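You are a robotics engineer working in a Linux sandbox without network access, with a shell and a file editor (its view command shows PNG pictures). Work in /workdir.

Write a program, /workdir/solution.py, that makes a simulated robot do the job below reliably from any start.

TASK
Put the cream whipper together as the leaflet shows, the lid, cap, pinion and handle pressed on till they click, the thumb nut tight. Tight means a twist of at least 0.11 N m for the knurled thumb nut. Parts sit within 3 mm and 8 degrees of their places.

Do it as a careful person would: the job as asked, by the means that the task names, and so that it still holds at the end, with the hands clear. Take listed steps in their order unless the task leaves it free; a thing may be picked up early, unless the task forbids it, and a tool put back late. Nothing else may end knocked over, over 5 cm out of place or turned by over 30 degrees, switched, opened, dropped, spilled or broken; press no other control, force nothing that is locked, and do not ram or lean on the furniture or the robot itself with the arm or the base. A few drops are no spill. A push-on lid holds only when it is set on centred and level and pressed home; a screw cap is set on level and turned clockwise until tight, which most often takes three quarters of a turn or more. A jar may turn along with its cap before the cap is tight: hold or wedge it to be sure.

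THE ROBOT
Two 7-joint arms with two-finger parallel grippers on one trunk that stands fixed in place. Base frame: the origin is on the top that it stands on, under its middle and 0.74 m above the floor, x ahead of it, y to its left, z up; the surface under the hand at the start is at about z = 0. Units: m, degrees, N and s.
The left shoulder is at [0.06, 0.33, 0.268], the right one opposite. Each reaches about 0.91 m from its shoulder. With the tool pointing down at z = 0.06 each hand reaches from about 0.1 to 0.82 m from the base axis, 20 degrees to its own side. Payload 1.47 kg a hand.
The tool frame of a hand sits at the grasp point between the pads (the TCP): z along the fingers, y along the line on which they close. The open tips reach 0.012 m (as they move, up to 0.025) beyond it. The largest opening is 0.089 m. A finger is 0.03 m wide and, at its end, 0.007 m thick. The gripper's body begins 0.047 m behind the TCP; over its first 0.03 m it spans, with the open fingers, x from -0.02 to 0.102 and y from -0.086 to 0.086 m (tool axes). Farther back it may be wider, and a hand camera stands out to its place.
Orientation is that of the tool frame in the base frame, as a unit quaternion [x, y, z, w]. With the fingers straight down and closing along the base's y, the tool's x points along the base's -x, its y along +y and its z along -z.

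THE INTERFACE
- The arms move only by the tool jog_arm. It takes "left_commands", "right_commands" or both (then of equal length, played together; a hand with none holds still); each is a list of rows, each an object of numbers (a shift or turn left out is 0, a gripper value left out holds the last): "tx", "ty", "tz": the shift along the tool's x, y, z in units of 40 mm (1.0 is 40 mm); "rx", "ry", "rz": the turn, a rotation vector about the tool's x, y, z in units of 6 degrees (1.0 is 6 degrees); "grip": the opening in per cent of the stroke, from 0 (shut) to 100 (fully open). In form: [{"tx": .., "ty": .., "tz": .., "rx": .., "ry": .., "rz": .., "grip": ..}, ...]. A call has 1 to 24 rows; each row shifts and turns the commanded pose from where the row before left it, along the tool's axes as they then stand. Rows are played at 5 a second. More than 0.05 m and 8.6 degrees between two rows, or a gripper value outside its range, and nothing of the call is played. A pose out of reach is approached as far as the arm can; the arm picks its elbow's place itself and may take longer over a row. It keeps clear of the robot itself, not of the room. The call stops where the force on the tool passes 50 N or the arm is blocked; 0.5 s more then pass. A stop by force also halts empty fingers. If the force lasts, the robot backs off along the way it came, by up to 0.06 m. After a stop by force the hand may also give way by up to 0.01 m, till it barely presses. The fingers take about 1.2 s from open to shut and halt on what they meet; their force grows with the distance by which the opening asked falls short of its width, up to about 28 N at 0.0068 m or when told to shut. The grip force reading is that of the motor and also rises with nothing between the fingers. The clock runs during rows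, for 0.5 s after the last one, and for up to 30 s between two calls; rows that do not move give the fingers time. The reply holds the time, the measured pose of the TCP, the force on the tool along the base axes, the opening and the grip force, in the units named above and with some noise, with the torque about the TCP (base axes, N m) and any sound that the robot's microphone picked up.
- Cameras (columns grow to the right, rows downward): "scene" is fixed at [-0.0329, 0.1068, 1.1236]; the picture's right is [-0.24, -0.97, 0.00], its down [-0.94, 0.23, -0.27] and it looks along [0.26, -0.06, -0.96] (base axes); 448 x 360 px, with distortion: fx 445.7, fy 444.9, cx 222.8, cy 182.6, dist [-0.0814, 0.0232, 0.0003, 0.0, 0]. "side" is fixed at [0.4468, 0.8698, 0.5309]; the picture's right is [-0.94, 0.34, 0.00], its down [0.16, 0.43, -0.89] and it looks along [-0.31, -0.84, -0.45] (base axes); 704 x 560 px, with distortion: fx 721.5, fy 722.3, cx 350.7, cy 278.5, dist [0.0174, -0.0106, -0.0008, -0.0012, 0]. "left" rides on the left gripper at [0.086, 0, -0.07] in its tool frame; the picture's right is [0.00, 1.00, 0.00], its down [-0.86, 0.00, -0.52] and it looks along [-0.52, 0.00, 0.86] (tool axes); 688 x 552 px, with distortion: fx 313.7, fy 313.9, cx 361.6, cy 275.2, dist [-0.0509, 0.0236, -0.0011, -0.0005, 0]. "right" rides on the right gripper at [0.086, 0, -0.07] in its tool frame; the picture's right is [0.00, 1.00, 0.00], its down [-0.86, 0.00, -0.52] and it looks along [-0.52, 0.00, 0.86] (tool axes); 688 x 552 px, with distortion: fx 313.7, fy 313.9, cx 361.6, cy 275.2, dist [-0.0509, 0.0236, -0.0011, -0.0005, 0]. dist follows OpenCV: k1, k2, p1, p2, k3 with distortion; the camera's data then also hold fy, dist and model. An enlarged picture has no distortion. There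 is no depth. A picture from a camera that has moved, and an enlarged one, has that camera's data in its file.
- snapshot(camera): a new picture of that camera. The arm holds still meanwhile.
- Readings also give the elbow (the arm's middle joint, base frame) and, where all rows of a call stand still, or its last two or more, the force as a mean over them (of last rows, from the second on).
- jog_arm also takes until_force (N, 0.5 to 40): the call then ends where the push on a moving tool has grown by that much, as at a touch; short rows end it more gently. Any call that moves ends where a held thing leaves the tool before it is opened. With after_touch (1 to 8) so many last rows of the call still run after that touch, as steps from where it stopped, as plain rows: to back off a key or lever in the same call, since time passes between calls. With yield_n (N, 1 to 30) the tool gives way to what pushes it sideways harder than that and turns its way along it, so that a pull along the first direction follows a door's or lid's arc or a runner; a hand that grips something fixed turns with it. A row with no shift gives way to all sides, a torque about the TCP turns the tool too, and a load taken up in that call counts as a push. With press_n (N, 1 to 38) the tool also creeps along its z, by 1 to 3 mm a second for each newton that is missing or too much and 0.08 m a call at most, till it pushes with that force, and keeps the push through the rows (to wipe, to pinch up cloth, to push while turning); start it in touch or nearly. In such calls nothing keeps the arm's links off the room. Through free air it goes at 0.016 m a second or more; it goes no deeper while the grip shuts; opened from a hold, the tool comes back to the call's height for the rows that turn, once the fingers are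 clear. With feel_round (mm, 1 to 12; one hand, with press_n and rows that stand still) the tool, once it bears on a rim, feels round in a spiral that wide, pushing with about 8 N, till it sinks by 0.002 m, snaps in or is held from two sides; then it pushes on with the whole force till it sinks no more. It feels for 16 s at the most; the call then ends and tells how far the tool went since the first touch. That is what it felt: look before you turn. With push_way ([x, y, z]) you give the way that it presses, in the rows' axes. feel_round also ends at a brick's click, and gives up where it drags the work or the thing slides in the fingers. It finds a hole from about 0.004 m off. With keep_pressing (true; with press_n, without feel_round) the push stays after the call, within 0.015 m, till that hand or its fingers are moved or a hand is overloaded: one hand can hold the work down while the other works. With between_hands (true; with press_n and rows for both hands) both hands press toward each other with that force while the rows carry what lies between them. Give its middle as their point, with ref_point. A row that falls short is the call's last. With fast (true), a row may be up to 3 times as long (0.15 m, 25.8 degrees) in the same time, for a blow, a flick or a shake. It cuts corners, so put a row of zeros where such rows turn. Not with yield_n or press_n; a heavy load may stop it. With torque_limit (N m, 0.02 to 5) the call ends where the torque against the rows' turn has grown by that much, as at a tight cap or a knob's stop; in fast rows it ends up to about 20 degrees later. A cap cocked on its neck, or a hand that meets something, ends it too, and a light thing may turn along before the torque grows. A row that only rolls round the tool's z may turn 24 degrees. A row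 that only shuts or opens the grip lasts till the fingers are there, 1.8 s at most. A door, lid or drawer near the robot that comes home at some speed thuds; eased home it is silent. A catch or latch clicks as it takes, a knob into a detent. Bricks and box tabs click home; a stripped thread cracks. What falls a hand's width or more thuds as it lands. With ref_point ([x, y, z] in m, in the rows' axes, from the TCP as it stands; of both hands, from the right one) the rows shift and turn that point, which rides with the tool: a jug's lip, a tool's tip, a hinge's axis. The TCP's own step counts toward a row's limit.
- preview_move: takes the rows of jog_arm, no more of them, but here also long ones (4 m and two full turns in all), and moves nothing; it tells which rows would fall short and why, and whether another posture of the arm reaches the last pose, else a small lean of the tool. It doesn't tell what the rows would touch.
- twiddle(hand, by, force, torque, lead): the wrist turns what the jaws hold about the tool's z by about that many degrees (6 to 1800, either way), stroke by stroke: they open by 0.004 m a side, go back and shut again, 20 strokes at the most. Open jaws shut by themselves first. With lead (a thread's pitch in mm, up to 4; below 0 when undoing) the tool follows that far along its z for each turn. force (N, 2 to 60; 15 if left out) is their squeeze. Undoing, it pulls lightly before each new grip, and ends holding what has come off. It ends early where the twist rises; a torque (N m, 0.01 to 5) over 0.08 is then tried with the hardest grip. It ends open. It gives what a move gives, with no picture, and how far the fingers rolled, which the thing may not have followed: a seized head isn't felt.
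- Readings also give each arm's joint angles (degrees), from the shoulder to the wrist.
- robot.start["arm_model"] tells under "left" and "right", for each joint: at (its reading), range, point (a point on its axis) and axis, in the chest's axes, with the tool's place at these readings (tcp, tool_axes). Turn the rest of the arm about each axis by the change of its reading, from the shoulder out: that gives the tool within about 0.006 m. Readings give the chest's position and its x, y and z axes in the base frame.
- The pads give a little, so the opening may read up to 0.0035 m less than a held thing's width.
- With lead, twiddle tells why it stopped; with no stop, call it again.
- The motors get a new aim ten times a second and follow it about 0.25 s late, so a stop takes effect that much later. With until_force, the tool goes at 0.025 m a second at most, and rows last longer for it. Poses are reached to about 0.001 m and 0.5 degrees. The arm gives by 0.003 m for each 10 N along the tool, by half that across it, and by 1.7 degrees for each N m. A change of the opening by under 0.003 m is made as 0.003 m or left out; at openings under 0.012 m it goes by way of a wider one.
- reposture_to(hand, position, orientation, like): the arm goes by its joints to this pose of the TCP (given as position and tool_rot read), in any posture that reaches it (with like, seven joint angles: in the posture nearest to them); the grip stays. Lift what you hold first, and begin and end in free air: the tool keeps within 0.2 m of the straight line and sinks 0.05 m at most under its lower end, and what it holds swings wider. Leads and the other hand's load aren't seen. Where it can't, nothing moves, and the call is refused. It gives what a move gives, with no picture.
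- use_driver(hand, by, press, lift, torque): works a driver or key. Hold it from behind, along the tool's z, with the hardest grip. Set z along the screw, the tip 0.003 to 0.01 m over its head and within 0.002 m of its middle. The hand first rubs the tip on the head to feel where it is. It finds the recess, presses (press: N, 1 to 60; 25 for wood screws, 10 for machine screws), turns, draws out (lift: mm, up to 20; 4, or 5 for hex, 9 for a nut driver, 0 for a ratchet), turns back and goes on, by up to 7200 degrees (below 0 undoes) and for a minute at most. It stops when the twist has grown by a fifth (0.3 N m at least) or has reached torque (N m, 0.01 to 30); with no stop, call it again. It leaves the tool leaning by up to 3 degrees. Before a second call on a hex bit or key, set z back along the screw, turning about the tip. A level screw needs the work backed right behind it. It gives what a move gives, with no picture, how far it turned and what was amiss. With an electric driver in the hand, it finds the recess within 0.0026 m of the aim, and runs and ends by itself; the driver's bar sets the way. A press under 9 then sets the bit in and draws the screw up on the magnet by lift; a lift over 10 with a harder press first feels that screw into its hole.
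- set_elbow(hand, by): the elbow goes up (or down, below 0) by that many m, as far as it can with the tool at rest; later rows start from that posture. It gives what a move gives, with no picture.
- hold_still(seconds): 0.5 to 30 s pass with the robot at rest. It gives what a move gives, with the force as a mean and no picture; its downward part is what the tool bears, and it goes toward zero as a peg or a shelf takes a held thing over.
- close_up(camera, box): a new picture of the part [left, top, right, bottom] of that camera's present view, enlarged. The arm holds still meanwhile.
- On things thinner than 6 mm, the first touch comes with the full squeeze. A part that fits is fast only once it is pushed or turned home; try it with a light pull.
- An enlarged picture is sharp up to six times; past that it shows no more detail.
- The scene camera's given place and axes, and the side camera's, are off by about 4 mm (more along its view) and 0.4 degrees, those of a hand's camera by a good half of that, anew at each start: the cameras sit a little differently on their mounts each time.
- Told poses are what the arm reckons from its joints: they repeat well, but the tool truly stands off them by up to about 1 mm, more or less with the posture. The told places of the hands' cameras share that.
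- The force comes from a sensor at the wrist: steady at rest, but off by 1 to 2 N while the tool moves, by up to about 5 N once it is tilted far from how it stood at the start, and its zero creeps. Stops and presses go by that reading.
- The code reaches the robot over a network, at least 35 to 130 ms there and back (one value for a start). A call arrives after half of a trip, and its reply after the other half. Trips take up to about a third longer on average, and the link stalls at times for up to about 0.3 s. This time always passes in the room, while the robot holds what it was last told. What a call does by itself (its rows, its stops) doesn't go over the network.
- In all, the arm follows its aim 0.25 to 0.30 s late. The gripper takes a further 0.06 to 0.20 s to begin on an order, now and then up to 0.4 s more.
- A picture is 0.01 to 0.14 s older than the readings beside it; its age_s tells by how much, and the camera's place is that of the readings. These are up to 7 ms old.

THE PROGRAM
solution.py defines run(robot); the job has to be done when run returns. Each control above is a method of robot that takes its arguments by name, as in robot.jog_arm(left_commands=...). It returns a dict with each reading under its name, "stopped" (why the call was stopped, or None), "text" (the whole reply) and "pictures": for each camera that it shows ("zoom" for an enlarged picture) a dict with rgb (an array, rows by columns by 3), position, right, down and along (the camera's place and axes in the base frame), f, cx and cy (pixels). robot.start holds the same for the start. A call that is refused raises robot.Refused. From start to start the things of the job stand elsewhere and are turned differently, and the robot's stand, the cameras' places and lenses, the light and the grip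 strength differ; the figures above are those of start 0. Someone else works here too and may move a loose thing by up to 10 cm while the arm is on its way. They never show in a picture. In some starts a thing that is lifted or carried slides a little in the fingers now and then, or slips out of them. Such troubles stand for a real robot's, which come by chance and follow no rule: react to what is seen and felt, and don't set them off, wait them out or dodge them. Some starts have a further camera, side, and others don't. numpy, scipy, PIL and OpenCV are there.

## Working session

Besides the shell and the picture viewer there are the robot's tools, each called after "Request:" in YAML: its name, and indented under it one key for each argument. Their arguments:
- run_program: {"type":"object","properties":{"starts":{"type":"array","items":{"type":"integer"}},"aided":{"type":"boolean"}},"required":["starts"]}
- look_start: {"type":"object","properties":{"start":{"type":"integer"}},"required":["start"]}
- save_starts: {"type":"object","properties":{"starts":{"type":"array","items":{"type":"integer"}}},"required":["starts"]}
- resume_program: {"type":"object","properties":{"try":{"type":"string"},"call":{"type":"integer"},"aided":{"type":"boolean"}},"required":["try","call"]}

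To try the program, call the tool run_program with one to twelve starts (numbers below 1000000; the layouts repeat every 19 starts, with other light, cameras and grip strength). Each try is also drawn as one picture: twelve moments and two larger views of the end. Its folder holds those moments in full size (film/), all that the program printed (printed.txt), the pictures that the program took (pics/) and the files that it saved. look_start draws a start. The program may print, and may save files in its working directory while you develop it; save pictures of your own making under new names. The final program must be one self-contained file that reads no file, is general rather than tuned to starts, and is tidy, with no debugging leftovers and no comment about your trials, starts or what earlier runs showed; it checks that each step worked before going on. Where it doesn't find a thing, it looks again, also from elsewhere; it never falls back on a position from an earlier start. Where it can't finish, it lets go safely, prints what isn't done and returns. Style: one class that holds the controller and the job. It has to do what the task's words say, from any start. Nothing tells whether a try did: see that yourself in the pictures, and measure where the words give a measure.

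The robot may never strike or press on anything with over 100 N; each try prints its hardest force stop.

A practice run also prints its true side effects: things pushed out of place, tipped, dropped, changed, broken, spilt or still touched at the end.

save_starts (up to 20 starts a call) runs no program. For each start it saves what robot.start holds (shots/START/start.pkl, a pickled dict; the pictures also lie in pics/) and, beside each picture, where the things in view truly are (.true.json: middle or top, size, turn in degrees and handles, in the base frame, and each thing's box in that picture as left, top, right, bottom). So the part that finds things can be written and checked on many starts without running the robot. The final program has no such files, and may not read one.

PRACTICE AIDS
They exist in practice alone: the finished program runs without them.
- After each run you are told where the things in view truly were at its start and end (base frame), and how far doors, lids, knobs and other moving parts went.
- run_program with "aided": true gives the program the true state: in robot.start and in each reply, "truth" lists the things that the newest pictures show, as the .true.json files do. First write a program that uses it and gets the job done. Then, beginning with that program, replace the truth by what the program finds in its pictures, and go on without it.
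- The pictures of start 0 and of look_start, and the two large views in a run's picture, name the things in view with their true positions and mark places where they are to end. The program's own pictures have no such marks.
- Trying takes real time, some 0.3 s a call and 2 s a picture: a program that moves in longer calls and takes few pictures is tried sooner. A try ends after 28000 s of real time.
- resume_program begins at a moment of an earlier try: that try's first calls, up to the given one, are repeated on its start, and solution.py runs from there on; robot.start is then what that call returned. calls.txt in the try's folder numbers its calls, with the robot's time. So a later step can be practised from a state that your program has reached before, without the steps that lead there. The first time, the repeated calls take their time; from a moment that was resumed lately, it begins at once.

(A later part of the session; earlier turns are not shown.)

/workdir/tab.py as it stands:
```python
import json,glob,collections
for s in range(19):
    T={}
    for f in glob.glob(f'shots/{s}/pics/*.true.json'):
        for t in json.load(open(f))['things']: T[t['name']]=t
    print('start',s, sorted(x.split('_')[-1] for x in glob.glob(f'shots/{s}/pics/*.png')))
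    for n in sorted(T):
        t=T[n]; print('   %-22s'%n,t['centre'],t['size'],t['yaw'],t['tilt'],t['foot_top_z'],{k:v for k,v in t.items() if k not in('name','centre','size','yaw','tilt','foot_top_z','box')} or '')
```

```bash
cd /workdir && cat src/a_head.py src/a_init.py src/b_geom.py src/c_fit.py
```

```text
"""Assembles the cream whipper with two arms, guided by the hand cameras and the wrist force."""
import heapq
import itertools

import cv2
import numpy as np
from scipy.spatial.transform import Rotation


class Whipper:
    """Controller and job. Poses are 4 x 4 matrices; lengths are in m unless a table says mm."""

    # Shapes in mm, each in its own frame with z up from its foot.
    # Turned pieces are (x, y, bore radius, outline of (radius, z)).
    TURNED = {
        'jar': [(0, 0, 44.5, [(55, 0), (58, 3), (58, 89), (54.5, 92.5), (48, 92.5), (48, 109)]),
                (0, 0, 0, [(13, 5.5), (13, 8), (3, 8), (3, 25.3), (1.8, 26.5)])],
        'dasher': [(0, 0, 0, [(9, 0), (9, 93), (6.5, 95), (4, 95), (4, 121.8), (2.8, 123)])],
        'ring': [(0, 0, 49.5, [(57, 0), (57, 8)])],
        'lid': [(0, 0, 4.5, [(56, 0), (56, 14)]),
                (-8, -36, 0, [(10, 14), (10, 22.5), (8.5, 24)]),
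                (43, 0, 0, [(4, 14), (4, 41), (3, 42), (3, 54.5), (2, 55.5)])],
        'cap': [(0, 0, 0, [(13.2, 0), (13.2, 15), (11.2, 17)])],
        'pinion': [(0, 0, 0, [(10, 0), (10, 16), (7, 16), (7, 27), (6, 28)])],
        'spacer': [(0, 0, 4.4, [(9.5, 0), (9.5, 9.3)])],
        'wheel': [(0, 0, 4.3, [(33.5, 0), (33.5, 7), (9.5, 7), (9.5, 17)]),
                  (26, 0, 0, [(3, 7), (3, 23), (2, 24)])],
        'nut': [(0, 0, 3.3, [(7, 0), (7, 4), (12.4, 4), (12.4, 16)])],
        'handle': [(0, 0, 0, [(7.5, 0), (7, 17), (10, 37), (10, 44), (7.5, 49), (4, 51)])],
    }
    # Blocks are (middle, half sizes, radius of their edges).
    BLOCKS = {
        'dasher': [((0, 0, 27.5), (38, 2.5, 27.5), 2), ((0, 0, 27.5), (2.5, 38, 27.5), 2)],
        'lid': [((-38, 0, 35), (7, 20, 21), 4)],
    }
    CLEAR = ('jar',)

    HANDS = ('left', 'right')
    STROKE = .089

    def __init__(self, robot):
        self.robot = robot
        self.state = dict(robot.start)
        self.arms, self.lenses, self.mounts, self.corrections, self.aims = {}, {}, {}, {}, {}
        for hand in self.HANDS:
            arm = {key: np.array(value, float) for key, value in robot.start['arm_model'][hand].items()}
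            arm['point'] += robot.start['chest position']
            arm['tool'] = self.pose(robot.start[hand + '_position'])
            arm['tool'][:3, :3] = Rotation.from_matrix(arm['tool_axes'].T).as_matrix()
            pic = robot.start['pictures'][hand]
            self.arms[hand], self.aims[hand] = arm, arm['tool']
            self.lenses[hand] = {key: pic[key] for key in ('f', 'fy', 'cx', 'cy', 'dist', 'rgb')}
            self.mounts[hand] = np.linalg.inv(arm['tool']) @ self.camera_pose(pic)
            self.corrections[hand] = np.eye(4)
        self.parts = {}      # name: pose of each part that stands by itself or is built in
        self.built = ['jar']
        self.held = None     # (hand, name, pose in the tool frame)
        self.scenery = {}    # name: points that the hands keep clear of
        self.skins = {name: self.skin(name) for name in self.TURNED}

    # ------------------------------------------------------------------ geometry

    @staticmethod
    def pose(place=(0, 0, 0), yaw=0.0, pitch=0.0):
        """The pose at a place, pitched about its y and then turned about the vertical (degrees)."""
        T = np.eye(4)
        T[:3, :3] = Rotation.from_euler('ZY', [yaw, pitch], degrees=True).as_matrix()
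        T[:3, 3] = place
        return T

    @staticmethod
    def put(T, points):
        return np.asarray(points) @ T[:3, :3].T + T[:3, 3]

    @staticmethod
    def shifted(T, by):
        T = T.copy()
        T[:3, 3] += by
        return T

    @staticmethod
    def yaw(T):
        return np.degrees(np.arctan2(-T[0, 1], T[1, 1]))

    @staticmethod
    def lean(T):
        return np.degrees(np.arccos(np.clip(T[2, 2], -1, 1)))

    @staticmethod
    def unit(v):
        return v / np.maximum(np.linalg.norm(v, axis=-1, keepdims=True), 1e-12)

    @staticmethod
    def box_gap(points, middle, half):
        d = np.abs(points - middle) - half
        return np.linalg.norm(np.maximum(d, 0), axis=-1) + np.minimum(d.max(axis=-1), 0)

    @staticmethod
    def tip(opening):
        """How far the fingertips reach beyond the TCP."""
        return np.interp(opening, [0, .01, .02, .03, .05, .07, .089],
                         [.0245, .0252, .0254, .025, .0232, .019, .0125])

    def hand_boxes(self, opening):
        """The gripper as boxes (middles, half sizes) in the tool frame."""
        w, t = opening * 500, self.tip(opening) * 1000
        spans = [(-30, 34, -53, 53, -147, -42), (-58, -30, -18, 18, -116, -70),
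                 (68, 112, -16, 16, -98, -56), (34, 75, -6, 6, -126, -80),
                 (-40, 40, -42, 42, -270, -147)]
        for x, y0, y1, z0, z1 in [(15.5, w, w + 7, t - 12, t), (15.5, w, w + 15, t - 48, t - 12),
                                  (13, w + 3, w + 28, t - 62, t - 40),
                                  (8, w + 10, 55 + .75 * w, -85, t - 56)]:
            spans += [(-x, x, y0, y1, z0, z1), (-x, x, -y1, -y0, z0, z1)]
        spans = np.array(spans).reshape(-1, 3, 2) / 1000
        return spans.mean(2), np.diff(spans, axis=2)[..., 0] / 2

    def inside(self, name, points):
        """Which points (mm, in the part's frame) lie within the opaque body of a part."""
        hit = np.zeros(points.shape[:-1], bool)
        z = points[..., 2]
        for x, y, bore, outline in self.TURNED[name][name in self.CLEAR:]:
            radii, levels = np.array(outline, float).T
            r = np.hypot(points[..., 0] - x, points[..., 1] - y)
            hit |= ((z > levels[0] + .1) & (z < levels[-1] - .1) & (r > bore + .1 if bore else True)
                    & (r < np.interp(z + .1, levels, radii) - .15)
                    & (r < np.interp(z - .1, levels, radii) - .15))
        for middle, half, edge in self.BLOCKS.get(name, ()):
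            hit |= self.box_gap(points, middle, np.subtract(half, edge)) < edge - .15
        return hit

    def contours(self, name, eye, step):
        """Points and tangents (mm, part's frame) of the creases and silhouettes seen from eye."""
        points, tangents = [], []

        def line(a, b):
            n = int(np.linalg.norm(b - a) / step)
            if n > 1:
                points.append(a + np.outer((np.arange(n) + .5) / n, b - a))
                tangents.append(np.tile(self.unit(b - a), (n, 1)))

        for x, y, bore, outline in self.TURNED[name]:
            o = np.array(outline, float)
            ways = self.unit(np.diff(np.vstack([(0, o[0, 1]), o, (0, o[-1, 1])]), axis=0))
            rims = list(o[(ways[1:] * ways[:-1]).sum(1) < .85])
            if bore:
                rims += [(bore, o[-1, 1])] + [(bore, o[0, 1])] * (name not in self.CLEAR)
            for r, z in rims:
                a = np.linspace(0, 2 * np.pi, int(max(16, 6.3 * r / step)), endpoint=False)
                points.append(np.c_[x + r * np.cos(a), y + r * np.sin(a), z + 0 * a])
                tangents.append(np.c_[-np.sin(a), np.cos(a), 0 * a])
            bearing, reach = np.arctan2(eye[1] - y, eye[0] - x), np.hypot(eye[0] - x, eye[1] - y)
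            for (r0, z0), (r1, z1) in zip(o, o[1:]):
                grazing = (r0 + (r1 - r0) * (eye[2] - z0) / max(z1 - z0, 1e-6)) / reach
                if z1 > z0 and abs(grazing) < 1:
                    for a in bearing + np.arccos(grazing) * np.array([1, -1]):
                        line(*(np.array([x + r * np.cos(a), y + r * np.sin(a), z])
                               for r, z in ((r0, z0), (r1, z1))))
        for middle, half, edge in self.BLOCKS.get(name, ()):
            core = np.subtract(half, edge)
            for axis in np.eye(3):
                for signs in np.unique(np.array(list(np.ndindex(2, 2, 2))) * 2 * (1 - axis) - (1 - axis), axis=0):
                    at = middle + signs * core
                    out = self.unit(np.cross(axis, eye - at))
                    out *= np.sign(out @ signs)
                    if (out * signs >= 0).all():
                        line(at + out * edge - axis * core, at + out * edge + axis * core)
        return np.vstack(points), np.vstack(tangents)

    # ------------------------------------------------------------------ measuring parts in pictures

    @staticmethod
    def project(pic, points):
        """Pixels and depths of base-frame points."""
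        local = (np.asarray(points) - pic['eye'][:3, 3]) @ pic['eye'][:3, :3]
        depth = local[..., 2]
        x, y = (local[..., i] / np.maximum(depth, 1e-3) for i in (0, 1))
        k1, k2, p1, p2 = pic.get('dist', np.zeros(4))[:4]
        rr = np.minimum(x * x + y * y, 3)
        gain = 1 + k1 * rr + k2 * rr * rr
        u = x * gain + 2 * p1 * x * y + p2 * (rr + 2 * x * x)
        v = y * gain + 2 * p2 * x * y + p1 * (rr + 2 * y * y)
        return np.stack([pic['f'] * u + pic['cx'], pic.get('fy', pic['f']) * v + pic['cy']], -1), depth

    @staticmethod
    def sample(image, pixels):
        flat = pixels.reshape(-1, 2).astype(np.float32)
        flat = np.vstack([flat, np.zeros((-len(flat) % 1000, 2), np.float32)]).reshape(-1, 1000, 2)
        values = cv2.remap(image, flat, None, cv2.INTER_LINEAR).reshape(flat.size // 2, -1)
        return values[:pixels.size // 2].reshape(pixels.shape[:-1] + (-1,))

    @staticmethod
    def gradients(pic, blur):
        """Per pixel: edge energy, and its two components by doubled edge angle."""
        if blur not in pic:
            tones = np.log(pic['rgb'].astype(np.float32) + 25)
            grey = tones.mean(2, keepdims=True)
            tones = cv2.GaussianBlur(grey + 1.5 * (tones - grey), (0, 0), blur)
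            gx, gy = (cv2.Sobel(tones, cv2.CV_32F, *d) * (blur / 8) for d in ((1, 0), (0, 1)))
            xx, yy, xy = (gx * gx).mean(2), (gy * gy).mean(2), (gx * gy).mean(2)
            pic[blur] = np.dstack([xx + yy, xx - yy, 2 * xy])
        return pic[blur]

    def hidden(self, pic, points, things):
        """Which points the picture can't show, for its border, the gripper or the given parts."""
        pixels, depth = self.project(pic, points)
        size = np.array(pic['rgb'].shape[1::-1])
        lost = (depth < .02) | (pixels < 6).any(-1) | (pixels > size - 7).any(-1)
        ways = self.unit(pic['eye'][:3, 3] - points)
        along = np.r_[.4, .8, 1.4, 2, 3, 4, 6, 8, np.arange(10, 60, 3), np.arange(60, 130, 5)] / 1000
        rays = points[:, None] + ways[:, None] * along[:, None]
        for name, T in things:
            lost |= self.inside(name, self.put(np.linalg.inv(T), rays) * 1000).any(1)
        if 'tool' in pic:
            back = np.linalg.inv(pic['tool'])
            eye = self.put(back, pic['eye'][:3, 3])
            way = self.put(back, points) - eye
            way[np.abs(way) < 1e-9] = 1e-9
            middles, halves = self.hand_boxes(pic['opening'])
            for i in [0, *range(5, len(middles))]:
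                a, b = (middles[i] - halves[i] - eye) / way, (middles[i] + halves[i] - eye) / way
                lost |= np.minimum(a, b).max(1) < np.minimum(np.maximum(a, b).min(1), 1)
        return lost

    def outline(self, pic, things, others, count=450):
        """The visible edge points and tangents of parts that belong together, in the base frame."""
        reach = max(self.radius(name) for name, _ in things)
        points, tangents = [], []
        for name, T in things:
            eye = self.put(np.linalg.inv(T), pic['eye'][:3, 3]) * 1000
            p, t = self.contours(name, eye, max(.4, reach * 18000 / count))
            points.append(self.put(T, p / 1000))
            tangents.append(t @ T[:3, :3].T)
        points, tangents = np.vstack(points), np.vstack(tangents)
        seen = ~self.hidden(pic, points, [*things, *others])
        return points[seen], tangents[seen]

    def radius(self, name):
        sizes = [r + np.hypot(x, y) for x, y, _, o in self.TURNED[name] for r, _ in o]
        return max(sizes + [max(half[:2]) for _, half, _ in self.BLOCKS.get(name, ())]) / 1000

    def height(self, name):
        tops = [o[-1][1] for *_, o in self.TURNED[name]]
        return max(tops + [m[2] + half[2] for m, half, _ in self.BLOCKS.get(name, ())]) / 1000

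    def middle(self, name, T):
        return self.put(T, [0, 0, self.height(name) / 2])

    def in_picture(self, pic, points, tangents):
        """Pixels of edge points and the edges' normals there."""
        pixels = self.project(pic, points)[0]
        way = self.unit(self.project(pic, points + tangents * 1e-4)[0] - pixels)
        return pixels, way[..., ::-1] * [1, -1]

    def agreement(self, pic, pixels, normals, blur):
        """How well the picture's edges run along the given ones: 1 at best, 0 by chance."""
        g = self.sample(self.gradients(pic, blur), pixels)
        nx, ny = normals[..., 0], normals[..., 1]
        return (g[..., 1] * (nx * nx - ny * ny) + g[..., 2] * 2 * nx * ny) / (g[..., 0] + .02 ** 2)

    def search(self, pic, things, others, span, turns=(0,), axes=None):
        """The shift (within span, along two axes) and turn about the vertical that match best."""
        axes = np.eye(3)[:2] if axes is None else axes
        centre = self.middle(*things[0])
        per_m = pic['f'] / self.project(pic, centre)[1]
        blur = float(np.clip(round(span * per_m / 14), 1.5, 5))
        steps = np.arange(-span, span + 1e-9, 1.2 * blur / per_m)
        shifts = np.stack(np.meshgrid(steps, steps), -1).reshape(-1, 2) @ axes
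        best = (-1, np.eye(4))
        for turn in turns:
            move = self.pose(centre, turn) @ self.pose(-centre)
            points, tangents = self.outline(pic, [(n, move @ T) for n, T in things], others, 200)
            if len(points) > 15:
                normals = self.in_picture(pic, points, tangents)[1]
                pixels = self.project(pic, points + shifts[:, None])[0]
                scores = self.agreement(pic, pixels, normals, blur).mean(1)
                if scores.max() > best[0]:
                    best = (scores.max(), self.shifted(move, shifts[scores.argmax()]))
        return best[1]

    def edge_offsets(self, pic, pixels, normals, reach):
        """For each edge point: how far off the picture's edge lies (px), and how clear it is."""
        steps = np.arange(-reach - 1, reach + 1.1, .5)
        g = self.sample(self.gradients(pic, 1.5 if reach > 4 else 1.0),
                        pixels[:, None] + normals[:, None] * steps[:, None])
        nx, ny = normals[:, :1], normals[:, 1:]
        across = np.sqrt(np.maximum(g[..., 1] * (nx * nx - ny * ny) + g[..., 2] * 2 * nx * ny, 0))
        left, here, right = across[:, :-2], across[:, 1:-1], across[:, 2:]
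        clear = here ** 2 / (g[:, 1:-1, 0] + .015 ** 2) * (here > left) * (here >= right)
        clear *= here > .25 * across.max(1, keepdims=True)
        i = np.arange(len(g)), (clear * here ** .3 * np.exp(-(steps[1:-1] / reach) ** 2)).argmax(1)
        bend = np.minimum(left[i] - 2 * here[i] + right[i], -1e-9)
        return steps[1:-1][i[1]] + np.clip(.25 * (left[i] - right[i]) / bend, -.5, .5), clear[i]

    def refine(self, pic, things, others, slack, prior=None, frame=None):
        """Fits the edges of parts that move as one. slack is the likely error of the prior pose of
        the first: mm along and degrees about the frame's axes. Gives that pose and the share of
        the edges that was found."""
        frame = np.eye(3) if frame is None else frame
        name, T = things[0]
        prior = T if prior is None else prior
        riders = [(n, np.linalg.inv(T) @ own) for n, own in things]
        slack = np.maximum(np.r_[np.array(slack[:3]) / 1000, np.radians(slack[3:])], 1e-7)
        for reach in (9, 7, 5, 4, 3, 3):
            points, tangents = self.outline(pic, [(n, T @ own) for n, own in riders], others)
            if len(points) < 20:
                return T, 0.0
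            pixels, normals = self.in_picture(pic, points, tangents)
            offsets, clear = self.edge_offsets(pic, pixels, normals, reach)
            centre = self.middle(name, T)
            nudges = [*frame.T, *(np.cross(axis, points - centre) for axis in frame.T)]
            slopes = np.stack([((self.project(pic, points + 1e-5 * d)[0] - pixels) * normals).sum(1)
                               for d in nudges], 1) / 1e-5 * slack
            drift = np.r_[(centre - self.middle(name, prior)) @ frame,
                          Rotation.from_matrix(T[:3, :3] @ prior[:3, :3].T).as_rotvec() @ frame] / slack
            step = np.zeros(6)
            for _ in range(4):
                miss = offsets - slopes @ step
                weights = clear / (1 + (miss / (reach / 3)) ** 2) ** 2 * 60 / len(points)
                step = np.linalg.solve(slopes.T * weights @ slopes + np.eye(6),
                                       slopes.T * weights @ offsets - drift)
            move = self.pose(centre + frame @ (step * slack)[:3])
            move[:3, :3] = Rotation.from_rotvec(frame @ (step * slack)[3:]).as_matrix()
            T = move @ self.pose(-centre) @ T
        return T, float((clear * (np.abs(miss) < 2)).mean())
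```

```bash
cd /workdir && cat src/d_plan.py src/e_move.py dev/tail.py dev/mk.sh dev/off.py dev/e7.py
```

```text
    # ------------------------------------------------------------------ reach and clearance

    def skin(self, name):
        """Points spread over a part's surface, in its own frame."""
        points = []
        for x, y, bore, outline in self.TURNED[name]:
            o = np.array([*outline, (bore, outline[-1][1])], float)
            for a, b in zip(o, o[1:]):
                for r, z in np.linspace(a, b, int(np.linalg.norm(b - a) / 6) + 2):
                    turn = np.linspace(0, 2 * np.pi, int(r * 1.1) + 4, endpoint=False)
                    points.append(np.c_[x + r * np.cos(turn), y + r * np.sin(turn), z + 0 * turn])
        for middle, half, _ in self.BLOCKS.get(name, ()):
            grid = np.meshgrid(*(np.linspace(-h, h, int(h / 3) + 2) for h in half))
            points.append(np.stack(grid, -1).reshape(-1, 3) + middle)
        return np.unique(np.vstack(points).round(1), axis=0) / 1000

    def obstacles(self, skip=()):
        """Balls (x, y, z, radius) over all that stands on the table, the robot's fixed parts too."""
        balls = [(x, y, .097, .018) for x in np.arange(-.1, .07, .02) for y in (-.015, .015)]
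        balls += [(-.005 - .26 * z, 0, .11 + z, .026) for z in np.arange(0, .7, .025)]
        balls += [(0, 0, .02, .06)]
        for arm in self.arms.values():
            x, y = arm['point'][0, :2]
            balls += [(x, y, z, .05) for z in np.arange(.03, .22, .03)]
            balls += [(x + .057 * np.cos(a), y + .057 * np.sin(a), .004, .008) for a in np.arange(0, 6.3, .2)]
            balls += [(x - .075, y, .035, .035)]
        points = [self.put(T, self.skins[name]) for name, T in self.parts.items() if name not in skip]
        return np.vstack([balls, *self.scenery.values(), *(np.c_[p, np.zeros(len(p))] for p in points)])

    def hand_gap(self, T, opening, balls):
        """The gripper's clearance at a pose; its body counts 6 mm bigger than it is."""
        middles, halves = self.hand_boxes(opening)
        padding = np.where(np.isin(np.arange(len(middles)), (5, 6, 7, 8)), 0, .006)
        floor = self.put(T, middles)[:, 2] - halves @ np.abs(T[2, :3]) - padding
        gap = (floor + (padding == 0) * .02).min()
        local = (balls[:, :3] - T[:3, 3]) @ T[:3, :3]
        near = self.box_gap(local, (.027, 0, -.122), (.085, .09, .148)) < balls[:, 3] + .025
        if near.any():
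            gaps = self.box_gap(local[near, None], middles, halves) - padding - balls[near, 3:]
            gap = min(gap, gaps.min())
        return min(gap, .02)

    def load_gap(self, name, T, balls):
        """The clearance of a carried part, taken as a cylinder."""
        local = (balls[:, :3] - T[:3, 3]) @ T[:3, :3]
        half = self.height(name) / 2
        d = np.c_[np.hypot(local[:, 0], local[:, 1]) - self.radius(name), np.abs(local[:, 2] - half) - half]
        return (np.linalg.norm(np.maximum(d, 0), axis=1) - balls[:, 3]).min()

    def chain(self, hand, q):
        """Joint places, joint axes and tool poses for rows of joint angles."""
        arm = self.arms[hand]
        R, t = np.tile(np.eye(3), (len(q), 1, 1)), np.zeros((len(q), 3))
        places, axes = [], []
        for point, axis, turn in zip(arm['point'], self.unit(arm['axis']), np.radians(q - arm['at']).T):
            places.append(R @ point + t)
            axes.append(R @ axis)
            R = R @ Rotation.from_rotvec(turn[:, None] * axis).as_matrix()
            t = places[-1] - R @ point
        T = np.tile(np.eye(4), (len(q), 1, 1))
        T[:, :3, :3], T[:, :3, 3] = R, t
        return np.stack(places, 1), np.stack(axes, 1), T @ arm['tool']

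    def solve(self, hand, q, targets, rounds, free=np.ones(7)):
        """Joint angles near q that reach the targets, and which of them do."""
        for _ in range(rounds):
            places, axes, T = self.chain(hand, q)
            turn = Rotation.from_matrix(targets[..., :3, :3] @ T[:, :3, :3].transpose(0, 2, 1)).as_rotvec()
            miss = np.c_[targets[..., :3, 3] - T[:, :3, 3], .2 * turn]
            J = np.concatenate([np.cross(axes, T[:, None, :3, 3] - places), .2 * axes], 2) * free[:, None]
            step = J @ np.linalg.solve(J.transpose(0, 2, 1) @ J + 1e-4 * np.eye(6), miss[..., None])
            step = np.degrees(step[..., 0])
            q = q + step * np.minimum(1, 25 / (np.abs(step).max(1, keepdims=True) + 1e-9))
        return q, np.linalg.norm(miss, axis=1) < .001

    def arm_balls(self, hand, q):
        """Balls over the shoulder (0-2), upper arm (3-5), elbow (6-7), forearm (8-11) and wrist."""
        places, axes, T = self.chain(hand, q)
        shoulder, top, elbow, wrist = (places[:, i] for i in (1, 2, 3, 5))
        back = axes[:, 4] * np.sign(((elbow - wrist) * axes[:, 4]).sum(1, keepdims=True))
        centres = ([shoulder + k * axes[:, 1] for k in (-.045, 0, .045)]
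                   + [shoulder + k * (top - shoulder) for k in (.25, .5, .75)]
                   + [elbow + k * axes[:, 3] for k in (-.035, .035)]
                   + [wrist + k * back for k in (.28, .21, .14, .07)]
                   + [wrist + k * axes[:, 5] for k in (-.025, .025)] + [T[:, :3, 3] - .22 * T[:, :3, 2]])
        return np.stack(centres, 1), np.array([.055] * 8 + [.045] * 7), T

    def arm_gap(self, hand, q, opening, balls):
        """For rows of joint angles: the clearance of the arm from itself and from the balls."""
        centres, radii, T = self.arm_balls(hand, q)
        apart = np.linalg.norm(centres[:, 10:, None] - centres[:, None, :5], axis=-1)
        gaps = [(apart - radii[10:, None] - radii[:5]).min((1, 2))]
        local = (centres[:, :11] - T[:, None, :3, 3]) @ T[:, :3, :3]
        gaps.append((self.box_gap(local[:, :, None], *self.hand_boxes(opening)) - radii[:11, None]).min((1, 2)))
        moving = centres[:, 5:]
        gaps.append((moving[..., 2] - radii[5:] - .02).min(1))
        balls = balls[balls[:, 2] + balls[:, 3] > moving[..., 2].min() - .09]
        balls = np.vstack([balls[balls[:, 3] > 0], balls[balls[:, 3] == 0][::9] + [0, 0, 0, .015]])
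        if len(balls):
            squares = (moving ** 2).sum(-1)[..., None] + (balls[:, :3] ** 2).sum(1) - 2 * moving @ balls[:, :3].T
            gaps.append((np.sqrt(np.abs(squares)) - radii[5:, None] - balls[:, 3]).min((1, 2)))
        return np.min(gaps, 0)

    def postures(self, hand, path, opening, balls):
        """The best joint angles at the path's first pose from which the arm can follow all of it,
        with their cost; None if there are none."""
        arm, end = self.arms[hand], path[-1]
        sign = arm['axis'][0, 2]
        wrist = end[:3, 3] - .2 * end[:3, 2] - arm['point'][0]
        bearing = np.degrees(np.arctan2(wrist[1], wrist[0]))
        seeds = np.array([(bearing - .9 * swivel, -25, swivel, 130, roll, -70 if roll else 70, 0)
                          for swivel in (0, 15, -15, 35, -35, 60, -60, 90, -90) for roll in (0, 150, -150)], float)
        seeds[:, 0:5:2] *= sign
        R = self.chain(hand, seeds)[2][:, :3, :3].transpose(0, 2, 1) @ end[:3, :3]
        seeds[:, 6] = -sign * np.degrees(np.arctan2(R[:, 1, 0] - R[:, 0, 1], R[:, 0, 0] + R[:, 1, 1]))
        seeds[:, 6] *= -sign * np.sign(arm['axis'][6] @ arm['tool'][:3, 2])
        q, fine = self.solve(hand, seeds, end, 18, np.array([1, 1, 0, 1, 1, 1, 1]))
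        q[:, 0::2] = (q[:, 0::2] + 180) % 360 - 180
        cost = np.abs(q[:, 2]) / 100 + np.abs(q[:, 4]) / 300
        room, gap = np.full(len(q), 25.0), np.full(len(q), .03)
        for T in path[::-1]:
            q, reached = self.solve(hand, q, T, 5)
            room = np.minimum(room, np.minimum(q - arm['range'][:, 0], arm['range'][:, 1] - q).min(1))
            room = np.minimum(room, q[:, 3] - 25)
            fine &= reached & (room > 3)
            if not fine.any():
                return None
            q, cost, room, gap, fine = (a[fine] for a in (q, cost, room, gap, fine))
            gap = np.minimum(gap, self.arm_gap(hand, q, opening, balls))
            fine = gap > 0
        cost = np.where(fine, cost + (25 - room) / 25 + (.03 - gap) * 40, np.inf)
        return (q[cost.argmin()], cost.min()) if fine.any() else None

    def way_in(self, T, back):
        """The poses from travelling height down to T; the last stretch runs along the fingers."""
        hover = self.shifted(T, -back * T[:3, 2])
        rise = max(self.travel_height() - hover[2, 3], 0)
        return [self.shifted(hover, (0, 0, rise)), self.shifted(hover, (0, 0, rise / 2)), hover,
                self.shifted(T, -back * T[:3, 2] * .6), self.shifted(T, -back * T[:3, 2] * .3), T]

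    def travel_height(self):
        tallest = max([.13] + [T[2, 3] + self.height(name) for name, T in self.parts.items()])
        hang = .03
        if self.held:
            hang = max(hang, self.put(self.held[2], self.skins[self.held[1]])[:, 2].max())
        return tallest + hang + .05

    def ranked(self, options, balls):
        """Yields those options that are clear and in reach, the best first. An option is a dict
        with hand, tool, opening, back (the length of the approach) and cost."""
        waiting = [(o['cost'], i, 0, o) for i, o in enumerate(options)]
        heapq.heapify(waiting)
        while waiting:
            cost, i, stage, o = heapq.heappop(waiting)
            if stage == 0:
                o['path'] = self.way_in(o['tool'], o['back'])
                gap = .02
                for T in o['path'][::-1]:
                    gap = min(gap, self.hand_gap(T, o['opening'], balls))
                    if 'load' in o:
                        gap = min(gap, self.load_gap(o['load'][0], T @ o['load'][1], balls))
                    if gap < .002:
                        break
                else:
                    heapq.heappush(waiting, (cost + max(.012 - gap, 0) * 120, i, 1, o))
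            elif stage == 1:
                found = self.postures(o['hand'], o['path'], o['opening'], balls)
                if found:
                    o['joints'] = found[0]
                    heapq.heappush(waiting, (cost + found[1], i, 2, o))
            else:
                yield o

    def tool_pose(self, place, yaw, tilt=0.0):
        """The tool with its camera side toward yaw, leaning away from that side by tilt degrees."""
        return self.pose(place, yaw, -tilt) @ np.diag([1.0, -1, -1, 1])

    # ------------------------------------------------------------------ moving

    def call(self, control, **arguments):
        reply = getattr(self.robot, control)(**arguments)
        self.state.update(reply)
        return reply

    def tool(self, hand):
        T = self.pose(self.state[hand + '_position'])
        T[:3, :3] = Rotation.from_quat(self.state[hand + '_tool_rot']).as_matrix()
        return T

    def opening(self, hand):
        return self.state[hand + '_grip_width']

    def apart(self, A, B):
        """The distance and the angle between two poses."""
        turn = Rotation.from_matrix(A[:3, :3].T @ B[:3, :3]).magnitude()
        return np.linalg.norm(A[:3, 3] - B[:3, 3]), np.degrees(turn)

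    def rows(self, A, B, step, turn=8.0):
        """The rows of a straight move from A to B."""
        way, angle = self.apart(A, B)
        count = int(max(way / step, angle / turn)) + 1
        spin = Rotation.from_matrix(A[:3, :3].T @ B[:3, :3]).as_rotvec() / count
        shift = (B[:3, 3] - A[:3, 3]) @ A[:3, :3] / count
        return [dict(zip(('tx', 'ty', 'tz', 'rx', 'ry', 'rz'),
                         np.r_[Rotation.from_rotvec(-i * spin).apply(shift) / .04, np.degrees(spin) / 6].tolist()))
                for i in range(count)]

    def jog(self, hand, rows, **options):
        for i in range(0, len(rows), 24):
            reply = self.call('jog_arm', **{hand + '_commands': rows[i:i + 24]}, **options)
            if reply['stopped']:
                break
        return reply

    def move(self, hand, T, step=.035, **options):
        """Goes straight to T; tells whether it got there."""
        reply = self.jog(hand, self.rows(self.aims[hand], T, step), **options)
        way, angle = self.apart(self.tool(hand), T)
        there = not reply['stopped'] and way < .004 and angle < 2
        self.aims[hand] = T if there else self.tool(hand)
        return there

    def grip(self, hand, opening):
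        return self.jog(hand, [{'grip': float(np.clip(opening / self.STROKE * 100, 0, 100))}])

    def in_reach(self, hand, path):
        poses = [self.aims[hand], *path]
        rows = [self.rows(A, B, 9, 999)[0] for A, B in zip(poses, poses[1:])]
        return 'short' not in self.robot.preview_move(**{hand + '_commands': rows})['text']

    def swing_is_clear(self, hand, start, end, balls):
        """Whether the hand and its load clear everything while the joints go from start to end."""
        steps = int(np.abs(end - start).max() / 5) + 3
        for T in self.chain(hand, np.linspace(start, end, steps))[2]:
            if self.hand_gap(T, self.opening(hand), balls[balls[:, 3] < .018]) < .012:
                return False
            if self.held and self.held[0] == hand and self.load_gap(self.held[1], T @ self.held[2], balls) < .012:
                return False
        return True

    def travel(self, hand, T, joints):
        """Rises, goes by the joints to a posture over T, and comes down to T."""
        balls, here = self.obstacles(), self.aims[hand]
        now = np.array([self.state[hand + '_joint angles']])
        for level in self.travel_height() + np.array([0, .05, .1, .16, .22]):
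            over = [self.shifted(P, (0, 0, max(level - P[2, 3], 0))) for P in (here, T)]
            start, end = self.solve(hand, np.vstack([now, joints]), np.array(over), 8)[0]
            if self.swing_is_clear(hand, start, end, balls):
                break
        if over[0][2, 3] > here[2, 3] + .003:
            self.move(hand, over[0])
        try:
            reply = self.call('reposture_to', hand=hand, position=over[1][:3, 3].tolist(), like=end.tolist(),
                              orientation=Rotation.from_matrix(over[1][:3, :3]).as_quat().tolist())
        except self.robot.Refused:
            return False
        there = not reply['stopped'] and self.apart(self.tool(hand), over[1])[0] < .004
        self.aims[hand] = over[1] if there else self.tool(hand)
        return there and (over[1][2, 3] < T[2, 3] + .003 or self.move(hand, T))

    def park(self, hand):
        """Takes an arm out to its own side."""
        side = np.sign(self.arms[hand]['point'][0, 1])
        joints = np.array([-75.0, -25, 0, 115, 0, 90, 0])
        T = self.chain(hand, joints[None])[2][0]
        if self.apart(self.tool(hand), T)[0] > .02 and not self.travel(hand, T, joints):
            self.move(hand, self.shifted(self.aims[hand], (0, side * .05, .05)))

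    def approach(self, options, balls=None):
        """Takes a hand to the hovering pose of the best option that the arm can really follow."""
        balls = self.obstacles() if balls is None else balls
        for o in itertools.islice(self.ranked(options, balls), 8):
            hand = o['hand']
            self.park(self.other(hand))
            if self.travel(hand, o['path'][0], o['joints']) and self.in_reach(hand, o['path'][2::3]):
                if not (self.held and self.held[0] == hand) and abs(self.opening(hand) - o['opening']) > .002:
                    self.grip(hand, o['opening'])
                if self.move(hand, o['path'][2]):
                    return o
        return None

    def other(self, hand):
        return self.HANDS[hand == 'left']

    # ------------------------------------------------------------------ pictures

    def camera_pose(self, pic):
        T = self.pose(pic['position'])
        T[:3, :3] = Rotation.from_matrix(np.c_[pic['right'], pic['down'], pic['along']]).as_matrix()
        return T

    def prepared(self, camera, pic):
        """The picture with its camera's corrected pose and, of a hand's camera, the tool's pose."""
        pic = dict(pic, eye=self.camera_pose(pic))
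        if camera in self.HANDS:
            pic.update(tool=pic['eye'] @ np.linalg.inv(self.mounts[camera]), opening=self.opening(camera),
                       eye=pic['eye'] @ self.corrections[camera])
        return pic

    def snapshot(self, camera):
        return self.prepared(camera, self.call('snapshot', camera=camera)['pictures'][camera])

    def close_up(self, hand, things, margin):
        """An enlarged picture of the given parts with a margin round them."""
        lens = dict(self.lenses[hand], eye=self.tool(hand) @ self.mounts[hand] @ self.corrections[hand])
        pixels, depth = self.project(lens, np.vstack([self.put(T, self.skins[name]) for name, T in things]))
        size = np.array(lens['rgb'].shape[1::-1])
        pad = (margin * lens['f'] / np.maximum(depth, .05))[:, None]
        low, high = np.clip((pixels - pad).min(0), 0, size), np.clip((pixels + pad).max(0), 0, size)
        half = size / 2 * np.clip(((high - low) / size).max(), 1 / 5.5, .98)
        centre = np.clip((low + high) / 2, half, size - half)
        box = np.r_[centre - half, centre + half].round().astype(int).tolist()
        return self.prepared(hand, self.call('close_up', camera=hand, box=box)['pictures']['zoom'])


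import json, time
np.set_printoptions(precision=2, suppress=True, linewidth=200)
class Dev(Whipper):
    count = 0
    def keep(self, pic, tag='', **extra):
        self.count += 1
        name = 'k%03d_%s' % (self.count, tag)
        cv2.imwrite(name + '.png', pic['rgb'][..., ::-1])
        d = {k: v for k, v in {**pic, **extra}.items() if k != 'rgb' and isinstance(k, str)}
        json.dump(d, open(name + '.json', 'w'), default=lambda v: v.tolist())
        return name
    def from_truth(self):
        for t in self.robot.start['truth']:
            n = t['name'].split()[-1]
            if n in self.TURNED:
                self.parts[n] = self.pose([*t['centre'][:2], 0], t['yaw'])
                if t['tilt'] > 20:
                    self.parts[n] = self.pose(t['centre'], t['yaw'], t['tilt']) @ self.pose([0, 0, -self.height(n) / 2])
            elif n == 'leaflet':
                u, v = np.meshgrid(np.linspace(-.21, .21, 22), np.linspace(0, 1, 17))
                P = self.put(self.pose([*t['centre'][:2], 0], t['yaw']), np.c_[u.ravel(), (v.ravel() - .5) * .193, v.ravel() * .265])
                self.scenery['leaflet'] = np.c_[P, np.full(len(P), .014)]
#!/bin/bash
# mk.sh experiment.py : solution.py = class + dev tail + experiment
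cd /workdir; cat src/*.py dev/tail.py $1 > solution.py; python3 -m py_compile solution.py
# offline access to the class
import sys,glob,json,pickle,numpy as np,cv2
sys.path.insert(0,'/workdir/dev')
import vis
from scipy.spatial.transform import Rotation
np.set_printoptions(precision=2,suppress=True,linewidth=200)
ns={}
src=''.join(open(f).read() for f in sorted(glob.glob('/workdir/src/*.py')))
open('/tmp/whip.py','w').write(src)
exec(compile(src,'/tmp/whip.py','exec'),ns)
Whipper=ns['Whipper']
W=Whipper.__new__(Whipper)
def load(n):
    p=vis.load(n)
    for k in ('eye','tool'):
        if k in p: p[k]=np.array(p[k])
    if 'eye' not in p:
        T=np.eye(4);T[:3,:3]=Rotation.from_matrix(np.c_[p['right'],p['down'],p['along']]).as_matrix();T[:3,3]=p['position'];p['eye']=T
    return p
def overlay(pic,things,others=(),scale=1,crop=False,text=''):
    im=cv2.resize(pic['rgb'][...,::-1].copy(),None,fx=scale,fy=scale,interpolation=cv2.INTER_CUBIC)
    P,t=W.outline(pic,things,others)
    if len(P):
        q,n=W.in_picture(pic,P,t); o,c=W.edge_offsets(pic,q,n,3)
        for a,oo,cc in zip(q,o,c):
            col=(0,255,0) if cc>.5 and abs(oo)<2 else (255,0,255)
            cv2.circle(im,tuple(np.round(((a+.5)*scale-.5)*16).astype(int)),14,col,-1,cv2.LINE_AA,4)
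        if crop:
            a=np.maximum((q.min(0)-20)*scale,0).astype(int);b=((q.max(0)+20)*scale).astype(int); im=im[a[1]:b[1],a[0]:b[0]].copy()
    im=cv2.rotate(im,cv2.ROTATE_180)
    cv2.putText(im,text,(3,14),0,.45,(0,255,255),1)
    return im
def truth(s):
    T={}
    for f in glob.glob(f'/workdir/shots/{s%19}/pics/*.true.json'):
        for t in json.load(open(f))['things']: T[t['name'].split()[-1]]=t
    return T
def run(robot):
    w = Dev(robot); w.from_truth()
    w.park('left'); w.park('right')
    print(w.state['text'])
    h='left'
    for n in ('lid','ring','jar','dasher','wheel','cap','nut','spacer','pinion','handle'):
        T=w.parts[n]; c=w.middle(n,T); top=c[2]*2
        views=[(0,0,.06),(120,0,.06),(240,0,.06),(60,-25,.08),(200,-25,.08),(300,15,.10)]
        if n in('lid','ring'): views+=[(0,0,.22),(120,0,.22),(240,0,.22)]
        for yaw,tilt,d in views:
            opts=[]
            for dy in range(-40,41,20):
                G=w.tool_pose([c[0],c[1],max(top,.03)+.02],yaw+dy,tilt)
                G=w.shifted(G,-d*G[:3,2])
                opts.append(dict(hand=h,tool=G,opening=.089,back=.001,cost=abs(dy)/30))
            t0=time.process_time()
            o=w.approach(opts)
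            if o is None: print(n,yaw,'none'); continue
            print(n,yaw,o['joints'].round(),w.state[h+'_joint angles'],round(time.process_time()-t0,2))
            w.keep(w.close_up(h,[(n,T)],.01),n,guess=T,hand=h)
```

```bash
cd /workdir && ls runs/008_start1 | head -100 && cat dev/vis.py dev/mont.py dev/t.py && cat runs/008_start1/k001_lid.json && python3 tab.py | head -30
```

```text
calls.txt
film
film.png
k001_lid.json
k001_lid.png
k002_lid.json
k002_lid.png
k003_lid.json
k003_lid.png
k004_lid.json
k004_lid.png
k005_lid.json
k005_lid.png
k006_lid.json
k006_lid.png
k007_lid.json
k007_lid.png
k008_lid.json
k008_lid.png
k009_lid.json
k009_lid.png
k010_ring.json
k010_ring.png
k011_ring.json
k011_ring.png
k012_ring.json
k012_ring.png
k013_ring.json
k013_ring.png
k014_ring.json
k014_ring.png
k015_ring.json
k015_ring.png
k016_ring.json
k016_ring.png
k017_ring.json
k017_ring.png
k018_ring.json
k018_ring.png
k019_jar.json
k019_jar.png
k020_jar.json
k020_jar.png
k021_jar.json
k021_jar.png
k022_jar.json
k022_jar.png
k023_jar.json
k023_jar.png
k024_jar.json
k024_jar.png
k025_dasher.json
k025_dasher.png
k026_dasher.json
k026_dasher.png
k027_dasher.json
k027_dasher.png
k028_dasher.json
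k028_dasher.png
k029_dasher.json
k029_dasher.png
k030_dasher.json
k030_dasher.png
k031_wheel.json
k031_wheel.png
k032_wheel.json
k032_wheel.png
k033_wheel.json
k033_wheel.png
k034_wheel.json
k034_wheel.png
k035_wheel.json
k035_wheel.png
k036_cap.json
k036_cap.png
k037_cap.json
k037_cap.png
k038_cap.json
k038_cap.png
k039_cap.json
k039_cap.png
k040_cap.json
k040_cap.png
k041_cap.json
k041_cap.png
k042_nut.json
k042_nut.png
k043_nut.json
k043_nut.png
k044_nut.json
k044_nut.png
k045_nut.json
k045_nut.png
k046_nut.json
k046_nut.png
k047_nut.json
k047_nut.png
k048_spacer.json
k048_spacer.png
k049_spacer.json
import numpy as np, cv2, json
def load(name):
    name=name[:-4] if name.endswith('.png') else name
    d=json.load(open(name+'.json'))
    for k in ('position','right','down','along','dist'):
        if k in d: d[k]=np.array(d[k],float)
    d['rgb']=cv2.imread(name+'.png')[...,::-1].copy()
    return d
def project(pic,P):
    d=np.asarray(P,float)-pic['position']
    z=d@pic['along']; x=d@pic['right']/z; y=d@pic['down']/z
    k=pic.get('dist',np.zeros(5)); r2=x*x+y*y; s=1+k[0]*r2+k[1]*r2*r2
    xd=x*s+2*k[2]*x*y+k[3]*(r2+2*x*x); yd=y*s+k[2]*(r2+2*y*y)+2*k[3]*x*y
    return np.stack([pic['f']*xd+pic['cx'],pic.get('fy',pic['f'])*yd+pic['cy']],-1)
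def plane(pic,O,U,V,ur,vr,s,grid=5):
    """ur, vr in mm; s px per mm; V up"""
    u=np.arange(ur[0],ur[1],1/s); v=np.arange(vr[1],vr[0],-1/s)
    P=np.array(O)+u[None,:,None]*1e-3*np.array(U)+v[:,None,None]*1e-3*np.array(V)
    q=project(pic,P).astype(np.float32)
    im=cv2.remap(pic['rgb'][...,::-1].copy(),q[...,0],q[...,1],cv2.INTER_CUBIC)
    if grid:
        ov=im.copy()
        for a in range(int(np.ceil(ur[0]/grid))*grid,int(ur[1]),grid):
            x=int(round((a-ur[0])*s)); cv2.line(ov,(x,0),(x,im.shape[0]),(255,255,0),1); 
            if a%(2*grid)==0: cv2.putText(im,str(a),(x+1,10),0,0.35,(0,255,255),1)
        for a in range(int(np.ceil(vr[0]/grid))*grid,int(vr[1]),grid):
            y=int(round((vr[1]-a)*s)); cv2.line(ov,(0,y),(im.shape[1],y),(255,255,0),1)
            if a%(2*grid)==0: cv2.putText(im,str(a),(0,y-1),0,0.35,(0,255,255),1)
        im=cv2.addWeighted(im,0.8,ov,0.2,0)
    return im
def side(pic,c,R,z0,z1,s,grid=5):
    d=np.array([c[0],c[1],0])-pic['position']; d[2]=0; d/=np.linalg.norm(d)
    return plane(pic,[c[0],c[1],0],[d[1],-d[0],0],[0,0,1],(-R,R),(z0,z1),s,grid)
def mont(ims,cols):
    H=max(i.shape[0] for i in ims);W=max(i.shape[1] for i in ims)
    M=np.zeros((H*((len(ims)+cols-1)//cols),W*cols,3),np.uint8)
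    for k,i in enumerate(ims): M[k//cols*H:k//cols*H+i.shape[0],k%cols*W:k%cols*W+i.shape[1]]=i
    return M
import sys,cv2,numpy as np
# usage: mont.py out cols scale rot files...
out,cols,sc,rot=sys.argv[1],int(sys.argv[2]),float(sys.argv[3]),int(sys.argv[4])
ims=[]
for f in sys.argv[5:]:
    i=cv2.imread(f)
    if rot: i=cv2.rotate(i,cv2.ROTATE_180)
    i=cv2.resize(i,None,fx=sc,fy=sc,interpolation=cv2.INTER_AREA if sc<1 else cv2.INTER_CUBIC)
    cv2.putText(i,'/'.join(f.split('/')[-2:])[-34:-4],(3,12),0,0.4,(0,255,255),1)
    ims.append(i)
H=max(i.shape[0] for i in ims);W=max(i.shape[1] for i in ims)
M=np.zeros((H*((len(ims)+cols-1)//cols),W*cols,3),np.uint8)
for k,i in enumerate(ims): M[k//cols*H:k//cols*H+i.shape[0],k%cols*W:k%cols*W+i.shape[1]]=i
cv2.imwrite(out,M)
from off import *
import time
tr=truth(8); ims=[]
for n in ('jar','dasher','ring','lid','wheel','cap','nut','spacer','pinion','handle'):
    t=tr[n]; p=load(f'runs/004_start8/{n}1')
    T=W.pose([*t['centre'][:2],0],t['yaw'])
    t0=time.time()
    turns=(0,)
    if t['tilt']>0:
        T=W.pose(t['centre'],t['yaw'],t['tilt'])@W.pose([0,0,-W.height(n)/2]); turns=range(0,360,10)
    T0=T
    T=W.search(p,[(n,T)],[],.006,turns)@T
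    T,q=W.refine(p,[(n,T)],[],[5,5,2,.1,.1,10])
    print(n,(W.middle(n,T)-t['centre'])*1e3,W.yaw(T)-t['yaw'],q,time.time()-t0)
    ims.append(overlay(p,[(n,T)],scale=.9,crop=True,text=n))
cv2.imwrite('v/a.png',vis.mont(ims,4))
{"position": [0.3943, -0.086, 0.2068], "right": [0.0016, -1.0, 0.0012], "down": [-0.8565, -0.0007, 0.5163], "along": [-0.5163, -0.0018, -0.8565], "f": 780.8, "cx": 347.6, "cy": 379.5, "age_s": 0.041, "eye": [[0.0015643198602750402, -0.8564317959158834, -0.5162578152896766, 0.3943], [-0.9999980683413852, -0.0007253603032039285, -0.0018267911563816241, -0.086], [0.001190049105393276, 0.5162596757415067, -0.8564312762775548, 0.2068], [0.0, 0.0, 0.0, 1.0]], "tool": [[0.9999957083895525, 0.002475559582781013, 0.0015667824450165471, 0.3094143434497542], [0.002479129354385422, -0.999994326413259, -0.0022805830256549097, -0.08544027827623522], [0.0015611278365768003, 0.00228445749463238, -0.9999961720595898, 0.1369572335626253], [0.0, 0.0, 0.0, 1.0]], "opening": 0.0889, "guess": [[-0.9659258262890682, 0.258819045102521, 0.0, 0.308], [-0.258819045102521, -0.9659258262890682, -0.0, -0.087], [-0.0, 0.0, 1.0, 0.0], [0.0, 0.0, 0.0, 1.0]], "hand": "left"}start 0 ['left.png', 'right.png', 'scene.png', 'side.png']
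   black spacer           [0.206, 0.087, 0.005] [0.019, 0.019, 0.009] -172.0 0 [0.0, 0.009] 
   brass pinion           [0.156, -0.169, 0.01] [0.02, 0.02, 0.028] -134.0 90 [0.0, 0.02] 
   crank handle           [0.107, 0.043, 0.009] [0.02, 0.02, 0.051] 142.0 86 [-0.004, 0.023] 
   crank wheel            [0.168, -0.042, 0.012] [0.069, 0.069, 0.024] -123.0 0 [0.0, 0.024] 
   knurled thumb nut      [0.439, -0.376, 0.008] [0.025, 0.025, 0.016] 3.0 0 [0.0, 0.016] 
   rubber sealing ring    [0.197, 0.333, 0.004] [0.114, 0.114, 0.008] -69.0 0 [0.0, 0.008] 
   strainer cap           [0.307, -0.278, 0.009] [0.027, 0.027, 0.017] -74.0 0 [0.0, 0.017] 
   whipper jar            [0.316, 0.116, 0.055] [0.116, 0.116, 0.109] 81.0 0 [0.0, 0.109] 
   whipper leaflet        [0.563, -0.02, 0.133] [0.42, 0.193, 0.265] -87.0 0 [0.0, 0.265] 
   whipper lid            [0.305, -0.137, 0.028] [0.112, 0.112, 0.056] 20.0 0 [0.0, 0.056] 
   wooden dasher          [0.133, 0.176, 0.062] [0.076, 0.076, 0.123] 81.0 0 [0.0, 0.123] 
start 1 ['left.png', 'right.png', 'scene.png', 'side.png']
   black spacer           [0.154, 0.082, 0.005] [0.019, 0.019, 0.009] 160.0 0 [0.0, 0.009] 
   brass pinion           [0.348, 0.24, 0.01] [0.02, 0.02, 0.028] -156.0 90 [0.0, 0.02] 
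   crank handle           [0.083, 0.101, 0.009] [0.02, 0.02, 0.051] 124.0 86 [-0.004, 0.023] 
   crank wheel            [0.123, -0.014, 0.012] [0.069, 0.069, 0.024] -84.0 0 [0.0, 0.024] 
   knurled thumb nut      [0.454, 0.009, 0.008] [0.025, 0.025, 0.016] 91.0 0 [0.0, 0.016] 
   rubber sealing ring    [0.271, 0.428, 0.004] [0.114, 0.114, 0.008] 175.0 0 [0.0, 0.008] 
   strainer cap           [0.458, -0.112, 0.009] [0.027, 0.027, 0.017] -171.0 0 [0.0, 0.017] 
   whipper jar            [0.296, 0.096, 0.055] [0.116, 0.116, 0.109] 125.0 0 [0.0, 0.109] 
   whipper leaflet        [0.608, 0.083, 0.133] [0.42, 0.193, 0.265] -93.0 0 [0.0, 0.265] 
   whipper lid            [0.308, -0.087, 0.028] [0.112, 0.112, 0.056] -165.0 0 [0.0, 0.056] 
   wooden dasher          [0.221, 0.271, 0.062] [0.076, 0.076, 0.123] -87.0 0 [0.0, 0.123] 
start 2 ['left.png', 'right.png', 'scene.png', 'side.png']
   black spacer           [0.339, 0.03, 0.005] [0.019, 0.019, 0.009] -170.0 0 [0.0, 0.009] 
   brass pinion           [0.087, 0.427, 0.01] [0.02, 0.02, 0.028] 97.0 90 [0.0, 0.02] 
   crank handle           [0.204, 0.229, 0.009] [0.02, 0.02, 0.051] -177.0 86 [-0.003, 0.021] 
   crank wheel            [0.195, -0.239, 0.012] [0.069, 0.069, 0.024] 166.0 0 [0.0, 0.024] 
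   knurled thumb nut      [0.168, 0.151, 0.008] [0.025, 0.025, 0.016] 111.0 0 [0.0, 0.016] Traceback (most recent call last):
  File "/workdir/tab.py", line 8, in <module>
    t=T[n]; print('   %-22s'%n,t['centre'],t['size'],t['yaw'],t['tilt'],t['foot_top_z'],{k:v for k,v in t.items() if k not in('name','centre','size','yaw','tilt','foot_top_z','box')} or '')
            ~~~~~^^^^^^^^^^^^^^^^^^^^^^^^^^^^^^^^^^^^^^^^^^^^^^^^^^^^^^^^^^^^^^^^^^^^^^^^^^^^^^^^^^^^^^^^^^^^^^^^^^^^^^^^^^^^^^^^^^^^^^^^^^^^^^^^^^^^^^^^^^^^^^^^^^^^^^^^^^^^^^^^^^^^^^^^^^^^
BrokenPipeError: [Errno 32] Broken pipe
```

View /workdir/start0/pics/000_side.png

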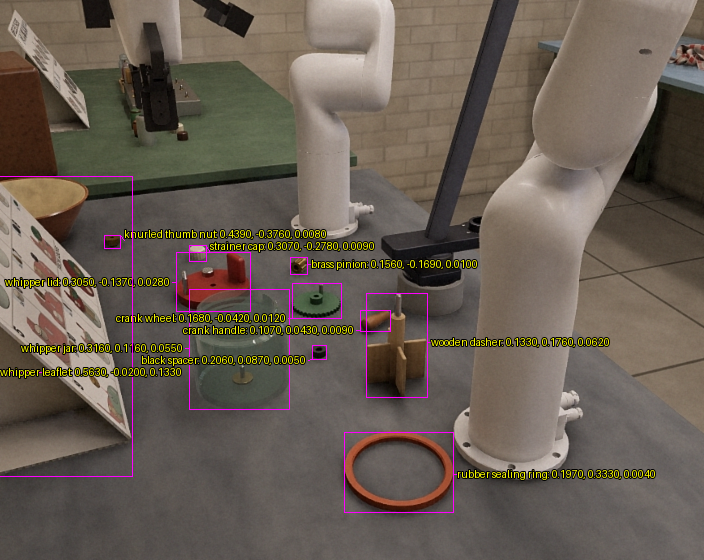

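```bash
cd /workdir && ls runs/008_start1/*.png | sed 's/.*k0//' | tr '\n' ' ' && python3 dev/mont.py v/a.png 3 0.85 1 runs/008_start1/k001_lid.png runs/008_start1/k002_lid.png runs/008_start1/k003_lid.png runs/008_start1/k004_lid.png runs/008_start1/k005_lid.png runs/008_start1/k006_lid.png
```

```text
runs/008_start1/film.png 01_lid.png 02_lid.png 03_lid.png 04_lid.png 05_lid.png 06_lid.png 07_lid.png 08_lid.png 09_lid.png 10_ring.png 11_ring.png 12_ring.png 13_ring.png 14_ring.png 15_ring.png 16_ring.png 17_ring.png 18_ring.png 19_jar.png 20_jar.png 21_jar.png 22_jar.png 23_jar.png 24_jar.png 25_dasher.png 26_dasher.png 27_dasher.png 28_dasher.png 29_dasher.png 30_dasher.png 31_wheel.png 32_wheel.png 33_wheel.png 34_wheel.png 35_wheel.png 36_cap.png 37_cap.png 38_cap.png 39_cap.png 40_cap.png 41_cap.png 42_nut.png 43_nut.png 44_nut.png 45_nut.png 46_nut.png 47_nut.png 48_spacer.png 49_spacer.png 50_spacer.png 51_spacer.png 52_spacer.png 53_spacer.png 54_pinion.png 55_pinion.png 56_pinion.png 57_pinion.png 58_pinion.png 59_pinion.png 60_handle.png 61_handle.png 62_handle.png 63_handle.png 64_handle.png 65_handle.png 
```

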